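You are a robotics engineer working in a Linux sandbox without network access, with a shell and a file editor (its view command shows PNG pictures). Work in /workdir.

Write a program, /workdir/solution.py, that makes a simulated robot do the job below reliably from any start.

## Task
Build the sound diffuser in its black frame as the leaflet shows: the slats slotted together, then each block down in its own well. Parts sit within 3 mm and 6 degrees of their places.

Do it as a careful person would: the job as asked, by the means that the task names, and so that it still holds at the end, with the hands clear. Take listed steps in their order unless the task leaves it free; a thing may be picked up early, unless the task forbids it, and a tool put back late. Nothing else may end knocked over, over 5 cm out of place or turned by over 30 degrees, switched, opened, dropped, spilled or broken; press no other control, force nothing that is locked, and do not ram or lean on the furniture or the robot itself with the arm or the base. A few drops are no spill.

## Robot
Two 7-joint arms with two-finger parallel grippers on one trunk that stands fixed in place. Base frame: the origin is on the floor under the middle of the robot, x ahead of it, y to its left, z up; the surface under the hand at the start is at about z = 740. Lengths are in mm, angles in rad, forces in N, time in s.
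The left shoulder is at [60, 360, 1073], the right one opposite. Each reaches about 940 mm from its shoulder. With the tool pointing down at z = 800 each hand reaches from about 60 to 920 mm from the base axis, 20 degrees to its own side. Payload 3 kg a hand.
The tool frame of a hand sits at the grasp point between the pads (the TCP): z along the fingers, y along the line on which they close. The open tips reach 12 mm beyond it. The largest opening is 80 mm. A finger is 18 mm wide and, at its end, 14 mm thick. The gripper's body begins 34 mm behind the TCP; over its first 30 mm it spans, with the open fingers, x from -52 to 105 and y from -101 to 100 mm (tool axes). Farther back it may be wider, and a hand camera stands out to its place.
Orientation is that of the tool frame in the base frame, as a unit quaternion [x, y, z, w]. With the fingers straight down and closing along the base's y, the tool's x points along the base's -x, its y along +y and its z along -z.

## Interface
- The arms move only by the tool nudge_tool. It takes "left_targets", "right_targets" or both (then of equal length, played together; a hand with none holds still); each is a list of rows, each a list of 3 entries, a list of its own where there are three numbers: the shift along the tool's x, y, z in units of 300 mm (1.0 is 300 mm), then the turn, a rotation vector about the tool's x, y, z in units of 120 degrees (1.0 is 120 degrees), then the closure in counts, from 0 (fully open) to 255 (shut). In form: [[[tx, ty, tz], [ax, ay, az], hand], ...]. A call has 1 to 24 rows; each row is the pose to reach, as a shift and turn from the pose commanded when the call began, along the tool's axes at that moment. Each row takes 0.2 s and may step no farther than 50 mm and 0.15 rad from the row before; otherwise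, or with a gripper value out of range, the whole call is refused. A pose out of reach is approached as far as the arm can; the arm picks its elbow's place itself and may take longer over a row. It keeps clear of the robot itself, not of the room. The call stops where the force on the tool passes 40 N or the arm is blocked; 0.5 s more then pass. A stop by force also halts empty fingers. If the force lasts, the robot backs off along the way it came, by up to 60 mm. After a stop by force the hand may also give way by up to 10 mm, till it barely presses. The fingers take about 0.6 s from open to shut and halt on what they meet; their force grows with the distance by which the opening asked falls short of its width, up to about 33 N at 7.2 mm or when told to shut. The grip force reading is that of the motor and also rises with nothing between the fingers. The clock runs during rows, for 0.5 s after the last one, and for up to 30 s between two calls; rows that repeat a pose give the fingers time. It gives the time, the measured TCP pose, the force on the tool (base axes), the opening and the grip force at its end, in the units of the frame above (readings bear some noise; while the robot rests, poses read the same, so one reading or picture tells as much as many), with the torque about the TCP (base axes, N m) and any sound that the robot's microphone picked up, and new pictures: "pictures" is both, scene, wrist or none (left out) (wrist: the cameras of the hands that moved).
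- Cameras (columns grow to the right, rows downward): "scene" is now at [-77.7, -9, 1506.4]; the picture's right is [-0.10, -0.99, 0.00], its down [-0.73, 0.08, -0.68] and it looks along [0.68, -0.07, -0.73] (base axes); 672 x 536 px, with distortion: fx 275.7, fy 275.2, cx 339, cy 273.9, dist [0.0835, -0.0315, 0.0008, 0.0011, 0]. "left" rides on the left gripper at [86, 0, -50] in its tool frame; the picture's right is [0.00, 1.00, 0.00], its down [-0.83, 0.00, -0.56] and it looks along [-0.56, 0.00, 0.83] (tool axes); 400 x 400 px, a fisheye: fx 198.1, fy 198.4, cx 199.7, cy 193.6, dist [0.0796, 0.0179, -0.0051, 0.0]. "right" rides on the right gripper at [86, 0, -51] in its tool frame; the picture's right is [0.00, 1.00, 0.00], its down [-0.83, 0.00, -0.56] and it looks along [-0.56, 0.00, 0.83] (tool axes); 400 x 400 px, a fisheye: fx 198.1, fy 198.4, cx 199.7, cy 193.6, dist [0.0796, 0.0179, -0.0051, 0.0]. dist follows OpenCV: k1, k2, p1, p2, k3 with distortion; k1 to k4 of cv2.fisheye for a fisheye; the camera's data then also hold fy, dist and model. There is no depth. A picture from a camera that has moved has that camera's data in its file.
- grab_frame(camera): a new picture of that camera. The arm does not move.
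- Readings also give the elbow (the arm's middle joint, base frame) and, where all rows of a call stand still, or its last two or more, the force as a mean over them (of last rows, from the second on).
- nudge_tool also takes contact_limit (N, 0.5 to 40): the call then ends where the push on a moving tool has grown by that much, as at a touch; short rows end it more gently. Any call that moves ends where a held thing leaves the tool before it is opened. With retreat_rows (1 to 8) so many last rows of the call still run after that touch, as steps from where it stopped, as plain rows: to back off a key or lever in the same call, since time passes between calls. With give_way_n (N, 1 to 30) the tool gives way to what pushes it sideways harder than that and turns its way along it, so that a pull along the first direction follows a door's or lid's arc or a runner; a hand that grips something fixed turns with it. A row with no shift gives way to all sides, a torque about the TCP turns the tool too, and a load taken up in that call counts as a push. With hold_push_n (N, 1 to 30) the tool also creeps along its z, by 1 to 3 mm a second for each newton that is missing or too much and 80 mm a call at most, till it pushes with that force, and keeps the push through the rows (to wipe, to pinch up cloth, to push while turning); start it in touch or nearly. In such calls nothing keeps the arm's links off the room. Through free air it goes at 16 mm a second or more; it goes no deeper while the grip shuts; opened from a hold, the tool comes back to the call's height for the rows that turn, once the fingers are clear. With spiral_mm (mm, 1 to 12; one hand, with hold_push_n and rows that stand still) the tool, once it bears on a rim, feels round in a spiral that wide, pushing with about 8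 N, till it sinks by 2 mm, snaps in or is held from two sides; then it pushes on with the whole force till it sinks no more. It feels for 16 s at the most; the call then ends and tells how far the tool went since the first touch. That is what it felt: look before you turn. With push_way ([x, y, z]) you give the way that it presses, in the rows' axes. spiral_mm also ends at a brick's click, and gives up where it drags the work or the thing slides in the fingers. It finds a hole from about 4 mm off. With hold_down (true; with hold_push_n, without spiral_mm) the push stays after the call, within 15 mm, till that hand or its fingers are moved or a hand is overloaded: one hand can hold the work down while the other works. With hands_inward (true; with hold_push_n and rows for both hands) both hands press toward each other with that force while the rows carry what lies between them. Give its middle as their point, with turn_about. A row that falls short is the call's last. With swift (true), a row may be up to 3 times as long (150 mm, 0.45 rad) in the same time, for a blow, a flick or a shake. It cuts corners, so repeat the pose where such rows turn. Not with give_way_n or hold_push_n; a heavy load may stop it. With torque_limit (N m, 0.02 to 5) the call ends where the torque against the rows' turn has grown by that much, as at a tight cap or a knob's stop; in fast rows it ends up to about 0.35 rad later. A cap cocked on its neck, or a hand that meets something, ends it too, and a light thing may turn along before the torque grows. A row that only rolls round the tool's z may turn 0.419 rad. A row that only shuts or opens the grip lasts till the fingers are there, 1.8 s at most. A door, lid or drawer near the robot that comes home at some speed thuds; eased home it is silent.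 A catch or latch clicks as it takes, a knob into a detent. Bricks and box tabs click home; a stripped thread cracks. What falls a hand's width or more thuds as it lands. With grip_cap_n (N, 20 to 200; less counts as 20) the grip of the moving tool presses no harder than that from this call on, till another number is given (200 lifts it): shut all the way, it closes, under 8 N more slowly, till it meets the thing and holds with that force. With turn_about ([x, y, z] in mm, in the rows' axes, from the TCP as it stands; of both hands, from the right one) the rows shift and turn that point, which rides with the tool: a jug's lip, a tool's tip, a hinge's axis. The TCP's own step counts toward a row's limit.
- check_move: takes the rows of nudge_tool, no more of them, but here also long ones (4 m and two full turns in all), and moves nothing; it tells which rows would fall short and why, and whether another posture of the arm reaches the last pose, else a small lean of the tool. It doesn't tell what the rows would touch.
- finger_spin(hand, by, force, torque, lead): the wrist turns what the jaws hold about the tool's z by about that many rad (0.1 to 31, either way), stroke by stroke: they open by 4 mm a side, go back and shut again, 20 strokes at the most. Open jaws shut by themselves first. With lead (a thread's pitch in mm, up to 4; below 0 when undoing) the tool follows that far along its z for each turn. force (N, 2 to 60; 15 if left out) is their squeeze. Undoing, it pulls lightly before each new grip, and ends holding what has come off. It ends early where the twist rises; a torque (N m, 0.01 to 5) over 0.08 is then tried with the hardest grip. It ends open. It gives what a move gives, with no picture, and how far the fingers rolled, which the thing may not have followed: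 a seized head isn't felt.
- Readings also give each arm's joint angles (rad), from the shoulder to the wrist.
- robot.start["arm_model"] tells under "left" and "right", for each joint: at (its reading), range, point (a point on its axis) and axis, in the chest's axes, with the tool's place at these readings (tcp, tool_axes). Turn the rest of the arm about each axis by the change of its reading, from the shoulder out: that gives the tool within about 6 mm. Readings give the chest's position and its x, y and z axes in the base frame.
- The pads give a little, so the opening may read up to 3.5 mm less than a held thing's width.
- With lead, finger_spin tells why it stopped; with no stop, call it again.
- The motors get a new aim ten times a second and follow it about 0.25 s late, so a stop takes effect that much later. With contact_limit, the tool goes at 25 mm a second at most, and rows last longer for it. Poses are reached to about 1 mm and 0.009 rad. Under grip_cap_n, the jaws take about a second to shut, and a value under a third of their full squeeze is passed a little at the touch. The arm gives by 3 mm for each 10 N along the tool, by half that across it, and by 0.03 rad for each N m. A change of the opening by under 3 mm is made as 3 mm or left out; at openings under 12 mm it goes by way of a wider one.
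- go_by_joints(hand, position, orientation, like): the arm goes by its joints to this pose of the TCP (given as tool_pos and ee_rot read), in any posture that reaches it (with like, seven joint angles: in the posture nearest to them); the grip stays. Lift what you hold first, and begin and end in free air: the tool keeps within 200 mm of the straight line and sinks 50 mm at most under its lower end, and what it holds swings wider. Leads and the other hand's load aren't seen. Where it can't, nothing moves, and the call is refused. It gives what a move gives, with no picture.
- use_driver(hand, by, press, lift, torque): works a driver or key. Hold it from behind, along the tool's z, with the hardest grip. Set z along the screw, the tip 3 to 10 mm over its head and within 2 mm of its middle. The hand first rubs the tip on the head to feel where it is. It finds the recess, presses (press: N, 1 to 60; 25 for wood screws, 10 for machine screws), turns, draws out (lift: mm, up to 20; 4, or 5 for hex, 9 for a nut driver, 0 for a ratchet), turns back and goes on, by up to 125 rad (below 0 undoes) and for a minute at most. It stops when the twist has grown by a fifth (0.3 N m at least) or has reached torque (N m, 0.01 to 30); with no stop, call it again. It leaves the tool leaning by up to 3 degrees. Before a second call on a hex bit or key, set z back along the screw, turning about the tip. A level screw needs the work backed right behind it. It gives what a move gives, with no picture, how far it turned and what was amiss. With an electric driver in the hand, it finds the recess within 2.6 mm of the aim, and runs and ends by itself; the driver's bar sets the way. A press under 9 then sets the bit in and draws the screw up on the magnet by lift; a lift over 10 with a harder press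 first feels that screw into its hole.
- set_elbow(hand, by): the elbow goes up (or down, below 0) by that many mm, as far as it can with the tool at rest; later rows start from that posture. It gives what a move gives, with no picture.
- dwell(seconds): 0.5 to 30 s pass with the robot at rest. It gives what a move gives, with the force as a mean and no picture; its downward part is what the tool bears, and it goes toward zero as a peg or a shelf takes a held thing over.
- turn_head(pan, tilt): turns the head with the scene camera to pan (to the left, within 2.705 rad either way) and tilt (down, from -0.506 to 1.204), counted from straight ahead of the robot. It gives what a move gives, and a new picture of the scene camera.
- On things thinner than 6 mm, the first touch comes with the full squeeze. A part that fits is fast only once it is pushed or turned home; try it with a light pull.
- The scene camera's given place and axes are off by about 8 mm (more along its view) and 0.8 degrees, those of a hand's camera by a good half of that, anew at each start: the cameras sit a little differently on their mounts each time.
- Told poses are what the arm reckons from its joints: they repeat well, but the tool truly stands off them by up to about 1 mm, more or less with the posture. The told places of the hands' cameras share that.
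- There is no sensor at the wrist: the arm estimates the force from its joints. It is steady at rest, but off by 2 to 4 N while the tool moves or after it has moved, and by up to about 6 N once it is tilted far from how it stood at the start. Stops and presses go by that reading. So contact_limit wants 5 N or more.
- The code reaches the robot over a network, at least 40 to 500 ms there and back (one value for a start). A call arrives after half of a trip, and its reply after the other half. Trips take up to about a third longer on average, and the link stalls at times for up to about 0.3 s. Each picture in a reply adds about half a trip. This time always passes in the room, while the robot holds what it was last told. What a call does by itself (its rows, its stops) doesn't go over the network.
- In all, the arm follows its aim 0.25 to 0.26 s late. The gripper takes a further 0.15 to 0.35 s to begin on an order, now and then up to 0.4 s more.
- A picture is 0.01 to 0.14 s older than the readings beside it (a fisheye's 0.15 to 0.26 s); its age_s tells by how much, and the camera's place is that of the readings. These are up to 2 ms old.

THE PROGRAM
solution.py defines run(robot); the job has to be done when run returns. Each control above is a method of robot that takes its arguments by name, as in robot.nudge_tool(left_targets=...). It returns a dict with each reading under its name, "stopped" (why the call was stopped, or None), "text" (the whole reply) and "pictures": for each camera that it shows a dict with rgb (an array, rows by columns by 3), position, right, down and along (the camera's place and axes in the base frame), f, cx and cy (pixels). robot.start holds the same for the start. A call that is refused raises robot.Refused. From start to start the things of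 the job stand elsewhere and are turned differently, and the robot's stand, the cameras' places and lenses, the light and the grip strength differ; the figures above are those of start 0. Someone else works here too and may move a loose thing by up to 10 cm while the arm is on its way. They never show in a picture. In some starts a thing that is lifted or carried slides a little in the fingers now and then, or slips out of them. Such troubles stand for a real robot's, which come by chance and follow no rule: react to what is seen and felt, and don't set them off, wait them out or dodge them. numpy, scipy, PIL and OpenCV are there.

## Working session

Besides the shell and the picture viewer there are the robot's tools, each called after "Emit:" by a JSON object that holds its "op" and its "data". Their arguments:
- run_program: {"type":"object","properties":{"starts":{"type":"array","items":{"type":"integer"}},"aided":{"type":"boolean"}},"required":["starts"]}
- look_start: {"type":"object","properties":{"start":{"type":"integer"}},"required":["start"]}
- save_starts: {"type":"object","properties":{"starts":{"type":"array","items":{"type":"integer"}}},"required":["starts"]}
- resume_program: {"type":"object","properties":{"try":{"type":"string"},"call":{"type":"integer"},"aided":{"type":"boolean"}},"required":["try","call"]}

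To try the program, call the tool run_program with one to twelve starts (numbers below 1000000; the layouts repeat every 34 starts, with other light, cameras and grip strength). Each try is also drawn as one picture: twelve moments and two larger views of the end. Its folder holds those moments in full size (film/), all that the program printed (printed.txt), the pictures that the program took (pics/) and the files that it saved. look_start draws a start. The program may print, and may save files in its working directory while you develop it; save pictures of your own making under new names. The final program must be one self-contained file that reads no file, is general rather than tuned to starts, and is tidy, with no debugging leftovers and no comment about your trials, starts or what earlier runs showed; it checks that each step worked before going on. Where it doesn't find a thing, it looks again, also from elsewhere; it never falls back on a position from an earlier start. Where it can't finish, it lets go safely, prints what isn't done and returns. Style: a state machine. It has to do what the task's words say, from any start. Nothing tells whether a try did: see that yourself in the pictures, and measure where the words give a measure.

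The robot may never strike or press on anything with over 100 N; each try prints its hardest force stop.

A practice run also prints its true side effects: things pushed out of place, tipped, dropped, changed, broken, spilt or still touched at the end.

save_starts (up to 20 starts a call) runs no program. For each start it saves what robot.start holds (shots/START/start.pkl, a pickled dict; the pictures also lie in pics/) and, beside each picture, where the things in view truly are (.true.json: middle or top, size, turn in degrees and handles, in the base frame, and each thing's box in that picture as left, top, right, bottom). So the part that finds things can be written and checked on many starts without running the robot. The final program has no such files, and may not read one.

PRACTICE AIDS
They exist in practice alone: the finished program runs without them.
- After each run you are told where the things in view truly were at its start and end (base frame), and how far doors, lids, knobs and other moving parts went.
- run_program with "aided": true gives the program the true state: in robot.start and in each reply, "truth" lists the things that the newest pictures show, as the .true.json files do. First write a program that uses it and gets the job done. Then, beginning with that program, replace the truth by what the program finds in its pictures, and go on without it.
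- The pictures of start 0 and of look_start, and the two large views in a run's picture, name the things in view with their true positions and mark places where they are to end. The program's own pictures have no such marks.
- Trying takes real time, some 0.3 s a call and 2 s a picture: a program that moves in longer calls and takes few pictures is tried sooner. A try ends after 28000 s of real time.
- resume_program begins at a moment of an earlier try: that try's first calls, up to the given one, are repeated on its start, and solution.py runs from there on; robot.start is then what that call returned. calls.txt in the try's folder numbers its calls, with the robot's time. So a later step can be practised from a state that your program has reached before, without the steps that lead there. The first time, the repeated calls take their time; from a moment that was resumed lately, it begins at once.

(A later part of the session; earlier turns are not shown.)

```bash
cd /workdir && sed -n 1,480p solution.py
```

```text
"""Build the sound diffuser that the leaflet shows.

Every thing on the table is modelled as a few boxes. The hand cameras are calibrated on the black
frame, and the parts are located by fitting the edges of their models to the pictures. A state
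machine (class Job) then brings one part after the other to its place and checks it there.
Lengths are in mm and poses are 4 x 4 matrices in the base frame, unless something else is said.
"""
import itertools
from collections import Counter
from contextlib import suppress
from dataclasses import dataclass, replace
from enum import Enum, auto

import cv2
import numpy as np
from scipy import ndimage
from scipy.spatial.transform import Rotation

# ---------------------------------------------------------------------------------------------
# Poses
# ---------------------------------------------------------------------------------------------

DEGREE = np.pi / 180


def shift(x=0.0, y=0.0, z=0.0):
    pose = np.eye(4)
    pose[:3, 3] = x, y, z
    return pose


def turn(x=0.0, y=0.0, z=0.0):
    """The pose that turns by this rotation vector."""
    pose = np.eye(4)
    pose[:3, :3] = cv2.Rodrigues(np.array([x, y, z], float))[0]
    return pose


def step(six):
    """The pose for a shift and a rotation vector."""
    return shift(*six[:3]) @ turn(*six[3:])


def inverse(pose):
    back = np.eye(4)
    back[:3, :3] = pose[:3, :3].T
    back[:3, 3] = -pose[:3, :3].T @ pose[:3, 3]
    return back


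def carry(pose, points):
    return np.asarray(points, float) @ pose[:3, :3].T + pose[:3, 3]


def rotation_vector(pose):
    return Rotation.from_matrix(pose[:3, :3]).as_rotvec()


def distance(a, b):
    return float(np.linalg.norm(a[:3, 3] - b[:3, 3]))


def angle(a, b):
    return float(np.linalg.norm(rotation_vector(inverse(a) @ b)))


def level(pose, height):
    """The pose at this height, with nothing but its yaw."""
    return shift(pose[0, 3], pose[1, 3], height) @ turn(z=np.arctan2(pose[1, 0], pose[0, 0]))


def unit(vectors):
    return vectors / (np.linalg.norm(vectors, axis=-1, keepdims=True) + 1e-12)


DOWN = turn(y=np.pi)                # the tool with its fingers straight down

# ---------------------------------------------------------------------------------------------
# The things
# ---------------------------------------------------------------------------------------------

TABLE = 740.0
TRAY = 4.0                          # a tray's floor over the table
FLOOR, RIM = 18.0, 33.0             # the frame's floor and the top of its walls, over the table
PITCH = 45.0                        # from well to well
BLOCK = 38.0                        # a block's width
SLAT_HEIGHT = 28.0

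# The leaflet's view from above, with the frame's yellow tab at the bottom, and its steps.
WELLS = (("green", "white", "brown", "orange", "green"),
         ("orange", "brown", None, "green", "white"),
         ("white", "orange", "white", "brown", "orange"))
STEPS = ("long slat", "short slat", "white block", "orange block", "green block", "brown block")


class Shape:
    """A union of boxes, with sample points on its outer edges and on its faces."""

    def __init__(self, colour, boxes, spacing=4.0):
        self.colour = colour
        self.boxes = np.array(boxes, float).reshape(-1, 3, 2).transpose(0, 2, 1)   # box, end, axis
        self.hull = np.array([[self.boxes[:, 0].min(0), self.boxes[:, 1].max(0)]])
        self.size = self.hull[0, 1] - self.hull[0, 0]
        self.corners = np.array(list(itertools.product(*self.hull[0].T)))
        edges, faces = [], []
        for box in self.boxes:
            size, axes = box[1] - box[0], np.eye(3)
            for i, j, k in ((0, 1, 2), (1, 2, 0), (2, 0, 1)):
                for sj, sk in itertools.product((-1, 1), repeat=2):
                    a, b = sj * axes[j], sk * axes[k]
                    for t in self._spread(size[i], spacing):
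                        point = box.mean(0) + t * axes[i] + (a + b) * size / 2
                        if not self._inside(point + 0.1 * np.array([a - b, b - a, a + b])).any():
                            edges.append((point, axes[i], a, b, -b * size, -a * size))
                for side, s, t in itertools.product((-1, 1), self._spread(size[j], 2.5 * spacing),
                                                    self._spread(size[k], 2.5 * spacing)):
                    normal = side * axes[i]
                    point = box.mean(0) + normal * size / 2 + s * axes[j] + t * axes[k]
                    if not self._inside(point[None] + 0.1 * normal)[0]:
                        faces.append((point, normal))
        # An edge sample: point, tangent, the normals of its two faces, the ways across these faces.
        self.edges = np.array(edges).transpose(1, 0, 2)
        self.faces = np.array(faces).transpose(1, 0, 2)

    @staticmethod
    def _spread(length, spacing):
        count = max(int(length / spacing), 2)
        return ((np.arange(count) + 0.5) / count - 0.5) * max(length - 2.0, 2.0)

    def _inside(self, points):
        points = points[:, None]
        return ((points >= self.boxes[:, 0]) & (points <= self.boxes[:, 1])).all(2).any(1)


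def teeth(half_length, slots, width):
    """The stretches of a bar that lie between its slots."""
    cuts = [(i - (slots - 1) / 2) * PITCH + side * width / 2 for i in range(slots) for side in (-1, 1)]
    ends = [-half_length, *cuts, half_length]
    return list(zip(ends[::2], ends[1::2]))


def slat_shape(length, slots, slots_up):
    half, upper, lower = length / 2, (0, SLAT_HEIGHT / 2), (-SLAT_HEIGHT / 2, 0)
    back, comb = (lower, upper) if slots_up else (upper, lower)
    return Shape("wood", [((-half, half), (-2.5, 2.5), back)]
                 + [(tooth, (-2.5, 2.5), comb) for tooth in teeth(half, slots, 6.6)])


def block_shape(colour, height):
    return Shape(colour, [[(-size / 2, size / 2) for size in (BLOCK, BLOCK, height)]])


def frame_shape():
    """The origin lies under the frame's middle, and x points away from the yellow tab."""
    wall = (FLOOR, RIM)
    boxes = [((-77.5, 77.5), (-122.5, 122.5), (0, FLOOR))]
    for side in (-1, 1):
        def span(a, b):
            return sorted((side * a, side * b))
        boxes += [(span(71, 77.5), (-122.5, 122.5), wall), ((-71, 71), span(116, 122.5), wall)]
        boxes += [(span(65, 71), tooth, wall) for tooth in teeth(116, 4, 7.0)]
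        boxes += [(tooth, span(110, 116), wall) for tooth in teeth(65, 2, 7.0)]
    return Shape("black", boxes, spacing=5.0)


SHAPES = {"frame": frame_shape(),
          "outline": Shape("black", frame_shape().hull.transpose(0, 2, 1), spacing=5.0),
          "leaflet": Shape("white", [((0, 10), (-210, 210), (0, 310))], spacing=50.0),
          "holder": Shape("grey", [(lugs, (-7, 7), (-14, -4)) for lugs in ((-50, -40), (40, 50))]),
          "long slat": slat_shape(230.5, 4, slots_up=True),
          "short slat": slat_shape(140.5, 2, slots_up=False),
          "white block": block_shape("white", 45),
          "orange block": block_shape("orange", 65),
          "green block": block_shape("green", 85),
          "brown block": block_shape("brown", 105)}


UPRIGHT = np.eye(4)


def lying(kind):
    """The turn that lays a part on its side, with its length along x."""
    return turn(x=np.pi / 2) if kind.endswith("slat") else turn(y=np.pi / 2)


def lean(pose):
    """By how much a slat is rolled from standing upright or, once it has fallen, from lying flat."""
    roll = np.arctan2(pose[2, 1], pose[2, 2])
    return roll if pose[2, 2] > 0.7 else roll - np.copysign(np.pi / 2, roll)


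def extent(kind, rest):
    """A part's length, width and height when it is upright or lying."""
    return np.round(np.abs(rest[:3, :3]) @ SHAPES[kind].size)


@dataclass(eq=False)
class Body:
    kind: str
    pose: np.ndarray
    mark: float = 0.0               # how well the pictures bore it out when it was found

    @property
    def shape(self):
        return SHAPES[self.kind]

    @property
    def is_slat(self):
        return self.kind.endswith("slat")

    @property
    def corners(self):
        return carry(self.pose, self.shape.corners)

    @property
    def solids(self):
        return solids(self.pose, self.shape.boxes)

    @property
    def is_upright(self):
        return bool(self.pose[2, 2] > 0.7 or (self.pose[2, 2] < -0.7 and not self.is_slat))

    def equal_poses(self):
        """All poses that describe the part as it stands."""
        if self.is_slat:
            return [self.pose, self.pose @ turn(z=np.pi)]
        return [self.pose @ turn(x=flip) @ turn(z=k * np.pi / 2) for flip in (0, np.pi) for k in range(4)]


@dataclass(eq=False)
class Seat:
    """A place in the frame, with its pose in the frame's axes and the part that sits there."""
    kind: str
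    name: str
    pose: np.ndarray
    part: Body = None


def make_seats():
    def seat(kind, name, x, y, yaw=0.0):
        return Seat(kind, f"{kind}, {name}", shift(x, y, FLOOR + SHAPES[kind].size[2] / 2) @ turn(z=yaw))

    seats = [seat("long slat", f"row {i + 1}", (0.5 - i) * PITCH, 0, np.pi / 2) for i in range(2)]
    seats += [seat("short slat", f"column {j + 1}", 0, (1.5 - j) * PITCH) for j in range(4)]
    seats += [seat(f"{colour} block", f"row {i + 1}, column {j + 1}", (1 - i) * PITCH, (2 - j) * PITCH)
              for i, row in enumerate(WELLS) for j, colour in enumerate(row) if colour]
    return sorted(seats, key=lambda s: STEPS.index(s.kind))


def hand_boxes(opening):
    """The hand in its tool frame: first the fingers (6 boxes), then its body (3), then the rest."""
    boxes = []
    for width, (near, far), reach in ((9, (0, 14), (-9, 12)), (10, (7, 22), (-23, -9)),
                                      (11, (11, 26), (-34, -23))):
        boxes += [((-width, width), sorted((side * (opening / 2 + near), side * (opening / 2 + far))), reach)
                  for side in (-1, 1)]
    boxes += [((-19, 19), (-101, 101), (-50, -34)), ((-26, 26), (-103, 103), (-72, -50)),
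              ((-33, 33), (-104, 104), (-125, -72)),
              ((-52, -26), (-22, 22), (-90, -50)),          # connector
              ((68, 105), (-15, 15), (-70, -31)),           # camera
              ((26, 80), (-8, 8), (-95, -52)),              # its bracket
              ((-58, 58), (-58, 58), (-265, -125))]         # wrist
    return np.array(boxes, float).transpose(0, 2, 1)


def crosses(start, ends, boxes, margin=0.0):
    """Which of the lines from start to ends pass through one of the boxes?"""
    way = ends - start
    way = np.where(np.abs(way) < 1e-9, 1e-9, way)[:, None]
    a, b = (boxes[:, 0] - margin - start) / way, (boxes[:, 1] + margin - start) / way
    enter, leave = np.minimum(a, b).max(2), np.maximum(a, b).min(2)
    return ((enter < leave) & (enter < 1) & (leave > 0)).any(1)


def solids(pose, boxes):
    """Boxes at a pose, as rows of centre, three axes and half sizes."""
    rows = np.empty((len(boxes), 5, 3))
    rows[:, 0], rows[:, 1:4] = carry(pose, boxes.mean(1)), pose[:3, :3].T
    rows[:, 4] = (boxes[:, 1] - boxes[:, 0]) / 2
    return rows


def gaps(a, b):
    """For each pair of solids a lower bound of their distance, below 0 if they may overlap."""
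    between = b[None, :, 0] - a[:, None, 0]
    cosines = np.abs(np.einsum("aik,bjk->abij", a[:, 1:4], b[:, 1:4]))
    along_a = (np.abs(np.einsum("aik,abk->abi", a[:, 1:4], between))
               - a[:, None, 4] - np.einsum("abij,bj->abi", cosines, b[:, 4]))
    along_b = (np.abs(np.einsum("bjk,abk->abj", b[:, 1:4], between))
               - b[None, :, 4] - np.einsum("abij,ai->abj", cosines, a[:, 4]))
    found = np.maximum(along_a.max(2), along_b.max(2))
    i, j = np.nonzero(found < 3)
    if len(i):                      # slanted boxes may be farthest apart across an edge of each
        ways = unit(np.cross(a[i, 1:4, None], b[j, None, 1:4]).reshape(-1, 9, 3) + 1e-6)
        spans = sum((np.abs(ways @ rows[:, 1:4].transpose(0, 2, 1)) * rows[:, None, 4]).sum(2)
                    for rows in (a[i], b[j]))
        found[i, j] = np.maximum(found[i, j], (np.abs((ways * between[i, j, None]).sum(2)) - spans).max(1))
    return found


# ---------------------------------------------------------------------------------------------
# Pictures
# ---------------------------------------------------------------------------------------------

# Colours relative to the table top: log(red / green) and log(blue / green) with their spreads,
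# and the range of the log brightness.
COLOURS = {"wood": (0.01, -0.03, 0.04, 0.06, -1.3, 0.6),
           "white": (-0.075, 0.10, 0.025, 0.04, -0.75, 0.6),
           "grey": (-0.13, 0.25, 0.035, 0.05, -0.4, 0.7),
           "black": (-0.13, 0.26, 0.04, 0.06, -2.8, -0.65),
           "orange": (0.44, -0.39, 0.09, 0.12, -1.6, 0.2),
           "green": (-0.52, -0.07, 0.14, 0.11, -2.0, -0.2),
           "brown": (0.16, 0.02, 0.06, 0.07, -2.0, -0.5),
           "yellow": (0.10, -0.85, 0.08, 0.25, -1.0, 0.3)}
# What a colour may pass for on a side face, which is lit by its surroundings.
SHADED = {"white": (("wood", 0.7),), "wood": (("brown", 0.4),)}
TABLE_RGB = np.array([170.0, 148.0, 113.0], np.float32)
NOISE_FLOOR = 10.0


def log_colour(rgb):
    logs = np.log(np.maximum(rgb, 0) + NOISE_FLOOR)
    return np.stack([logs[..., 0] - logs[..., 1], logs[..., 2] - logs[..., 1], logs.mean(-1)], -1)


def colour_shares(rgb):
    """For each colour, the probability that a pixel has it."""
    u, v, light = np.moveaxis(log_colour(cv2.GaussianBlur(rgb, (0, 0), 0.7)) - log_colour(TABLE_RGB), -1, 0)
    odds = {}
    for name, (u0, v0, du, dv, darkest, brightest) in COLOURS.items():
        beyond = (light - np.clip(light, darkest, brightest)) / 0.08
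        odds[name] = (1 + (((u - u0) / du) ** 2 + ((v - v0) / dv) ** 2 + beyond ** 2) / 8) ** -5
    total = sum(odds.values()) + 1e-4
    return {name: (value / total).astype(np.float32) for name, value in odds.items()}


def sample(image, pixels):
    """The image's values at pixels (... x 2), and 0 beyond its border."""
    flat = pixels.reshape(-1, 2).astype(np.float32)
    padded = np.resize(flat, (len(flat) // 1024 + 1, 1024, 2))
    values = cv2.remap(image, padded, None, cv2.INTER_LINEAR).reshape(-1, *image.shape[2:])
    return values[:len(flat)].reshape(pixels.shape[:-1] + image.shape[2:])


class Camera:
    """A hand's camera. Its mount leads from its told pose to its true one."""

    def __init__(self):
        self.mount, self.table_colours = np.eye(4), []

    def balanced(self, rgb, clear):
        """The picture, scaled so that the table top has its standard colour."""
        pixels = cv2.blur(rgb, (3, 3))[::3, ::3][clear[::3, ::3] > 0]
        tints, lit = log_colour(pixels)[:, :2], pixels.mean(1) > 60
        table = np.median(self.table_colours, 0) if self.table_colours else TABLE_RGB
        for spread in (0.05, 0.04) if self.table_colours else (0.12, 0.09, 0.07, 0.05, 0.04, 0.04):
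            weights = lit * np.exp(-0.5 * (((tints - log_colour(table)[:2]) / [0.6 * spread, spread]) ** 2).sum(1))
            table = (weights @ pixels + table) / (weights.sum() + 1)
        self.table_colours.append(table * TABLE_RGB.mean() / table.mean())
        gain = TABLE_RGB / np.median(self.table_colours, 0) * TABLE_RGB.mean() / table.mean()
        return rgb * gain.astype(np.float32)


class View:
    """A fisheye picture of a hand's camera, taken with the tool at rest."""

    def __init__(self, picture, camera, tool, opening):
        self.camera, self.tool = camera, tool
        self.told = shift(*picture["position"])
        self.told[:3, :3] = Rotation.from_matrix(
            np.array([picture["right"], picture["down"], picture["along"]]).T).as_matrix()
        self.focal = np.array([picture["f"], picture["fy"]])
        self.centre = np.array([picture["cx"], picture["cy"]])
        self.lens = np.array(picture["dist"], float)
        self.clear = self._clear_pixels(picture["rgb"], opening)
        self.rgb = camera.balanced(picture["rgb"].astype(np.float32), self.clear)
        self.shares = colour_shares(self.rgb)

    @property
    def pose(self):
        return self.told @ self.camera.mount

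    def project(self, points):
        local = carry(inverse(self.pose), points)
        radius = np.hypot(local[..., 0], local[..., 1]) + 1e-9
        theta = np.minimum(np.arctan2(radius, local[..., 2]), 1.5)
        bent = theta * (1 + theta ** 2 * np.polyval(self.lens[::-1], theta ** 2))
        return local[..., :2] * (bent / radius)[..., None] * self.focal + self.centre

    def _clear_pixels(self, rgb, opening):
        """1 where the picture shows neither the hand itself nor the rim of the lens."""
        height, width = rgb.shape[:2]
        grid = np.stack(np.meshgrid(np.arange(1.5, width, 4), np.arange(1.5, height, 4)), -1)
        bent = (grid - self.centre) / self.focal
        thetas = np.linspace(0, 1.5, 100)
        theta = np.interp(np.linalg.norm(bent, axis=-1),
                          thetas * (1 + thetas ** 2 * np.polyval(self.lens[::-1], thetas ** 2)), thetas)
        rays = np.dstack([unit(bent) * np.sin(theta)[..., None], np.cos(theta)]).reshape(-1, 3)
        in_tool = inverse(self.tool) @ self.pose
        covered = crosses(in_tool[:3, 3], carry(in_tool, 300 * rays), hand_boxes(opening)[:9], margin=1.0)
        clear = cv2.resize((~covered).reshape(grid.shape[:2]).astype(np.uint8), (width, height),
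                           interpolation=cv2.INTER_NEAREST)
        columns, rows = np.meshgrid(np.arange(width), np.arange(height))
        clear &= np.hypot(columns - self.centre[0], rows - self.centre[1]) < 0.59 * width
        return cv2.erode(clear, np.ones((5, 5), np.uint8), borderValue=0).astype(np.float32)

    def sees(self, body, points, others):
        """Which of these points of the body are in plain sight?"""
        seen = sample(self.clear, self.project(points)) > 0.5
        for other in [body] + [o for o in others if o is not body]:
            if seen.any():
                back = inverse(other.pose)
                boxes = other.shape.boxes if other is body or other.kind == "frame" else other.shape.hull
                margin = -0.1 if other is body else -0.6 if other.kind == "frame" or other.is_slat else 1.0
                seen[seen] = ~crosses(carry(back, self.pose[:3, 3]), carry(back, points[seen]), boxes, margin)
        return seen


# ---------------------------------------------------------------------------------------------
# Fitting models to pictures
# ---------------------------------------------------------------------------------------------

class Matches:
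    """The edge samples of a body that a view shows, each with the picture's best edge near it."""

    def __init__(self, view, body, others, reach):
        self.view, self.body = view, body
        point = carry(body.pose, body.shape.edges[0])
        tangent, first, second, over_first, over_second = body.shape.edges[1:] @ body.pose[:3, :3].T
        to_eye = view.pose[:3, 3] - point
        faces_eye = np.array([(to_eye * first).sum(1) > 0, (to_eye * second).sum(1) > 0])
        pixel = view.project(point)
        along = view.project(point + 0.5 * tangent) - pixel
        across = unit(along)[:, ::-1] * [1, -1]
        across *= np.sign(((view.project(point + first + second) - pixel) * across).sum(1))[:, None]
        face_widths = [np.abs(((view.project(point + over) - pixel) * across).sum(1))
                       for over in (over_first, over_second)]
        crease = faces_eye.all(0)
        keep = faces_eye.any(0) & ~(crease & (np.minimum(*face_widths) < 3.0))
        keep &= np.abs((unit(to_eye) * tangent).sum(1)) < 0.97
        keep[keep] = view.sees(body, point[keep], others)

        self.points, self.across, self.crease = body.shape.edges[0][keep], across[keep], crease[keep]
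        self.crosswise = body.shape.edges[1][keep, 0] == 0
        # Edges seen end-on have little say, and so have light sides, which fade into their shadow.
        faded = (np.maximum(first, second)[keep, 2] < 0.5) & (body.shape.colour in SHADED)
        self.votes = np.linalg.norm(np.cross(unit(to_eye), tangent), axis=1)[keep] * np.where(faded, 0.4, 1)
        self.scale = view.focal[0] / np.linalg.norm(to_eye[keep], axis=1)            # pixels per mm
        in_tool = carry(inverse(view.tool), point[keep])
        self.in_hand = (in_tool[:, 2] < 0) & (np.linalg.norm(in_tool, axis=1) < 45) & (not body.is_slat)
        self.offsets, self.strengths = self._search(pixel[keep], unit(along[keep]), reach)
        self.targets = pixel[keep] + self.across * self.offsets[:, None]
        grain = 0.27 * self.crease * body.kind.endswith("block")        # a block's own grain makes such edges
        self.weights = np.clip((self.strengths - grain) / (0.45 - grain), 0, 1) ** 2 * np.clip(self.scale, 0.4, 1.5)

    def _search(self, pixel, along, reach):
        """Offset and strength of the best edge across each sample. It has the body's colour inside."""
        offsets = np.arange(-reach - 2.5, reach + 2.6, 0.5)
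        line = pixel[:, None] + self.across[:, None] * offsets[None, :, None]
        band = line[None] + along[None, :, None] * np.arange(-1.0, 1.1)[:, None, None, None]
        rgb = sample(self.view.rgb, band).mean(0)
        colour = self.body.shape.colour
        own = sum(weight * sample(self.view.shares[name], band).mean(0)
                  for name, weight in ((colour, 1), *SHADED.get(colour, ())))
        # In the hand's shadow a block's top loses its tint. There, whatever is dark passes for it.
        own = np.maximum(own, self.in_hand[:, None] * np.clip((130 - rgb.mean(2)) / 50, 0, 1))
        clear = sample(self.view.clear, line)[:, 4:-4]
        rise = np.linalg.norm(rgb[:, 6:-2] - rgb[:, 2:-6], axis=2)
        contrast = rise / (np.linalg.norm(rgb[:, 4:-4], axis=2) + 40)
        inside, outside = own[:, :-8], own[:, 8:]
        fitting = np.where(self.crease[:, None], np.minimum(inside, outside),
                           inside * (1 + 0.6 * np.maximum(inside - outside, 0)))
        strength = (np.sqrt(contrast) * (0.15 + fitting) * clear)[:, 1:-1]
        before, at, after = rise[:, :-2], rise[:, 1:-1], rise[:, 2:]
        strength *= (at >= before) & (at > after)
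        offsets = offsets[5:-5]
        best = np.arange(len(pixel)), (strength * np.exp(-(offsets / reach) ** 2)).argmax(1)
        refined = (before - after)[best] / np.minimum(2 * (before - 2 * at + after)[best], -1e-6)
        return offsets[best[1]] + 0.5 * np.clip(refined, -0.5, 0.5), strength[best]
```

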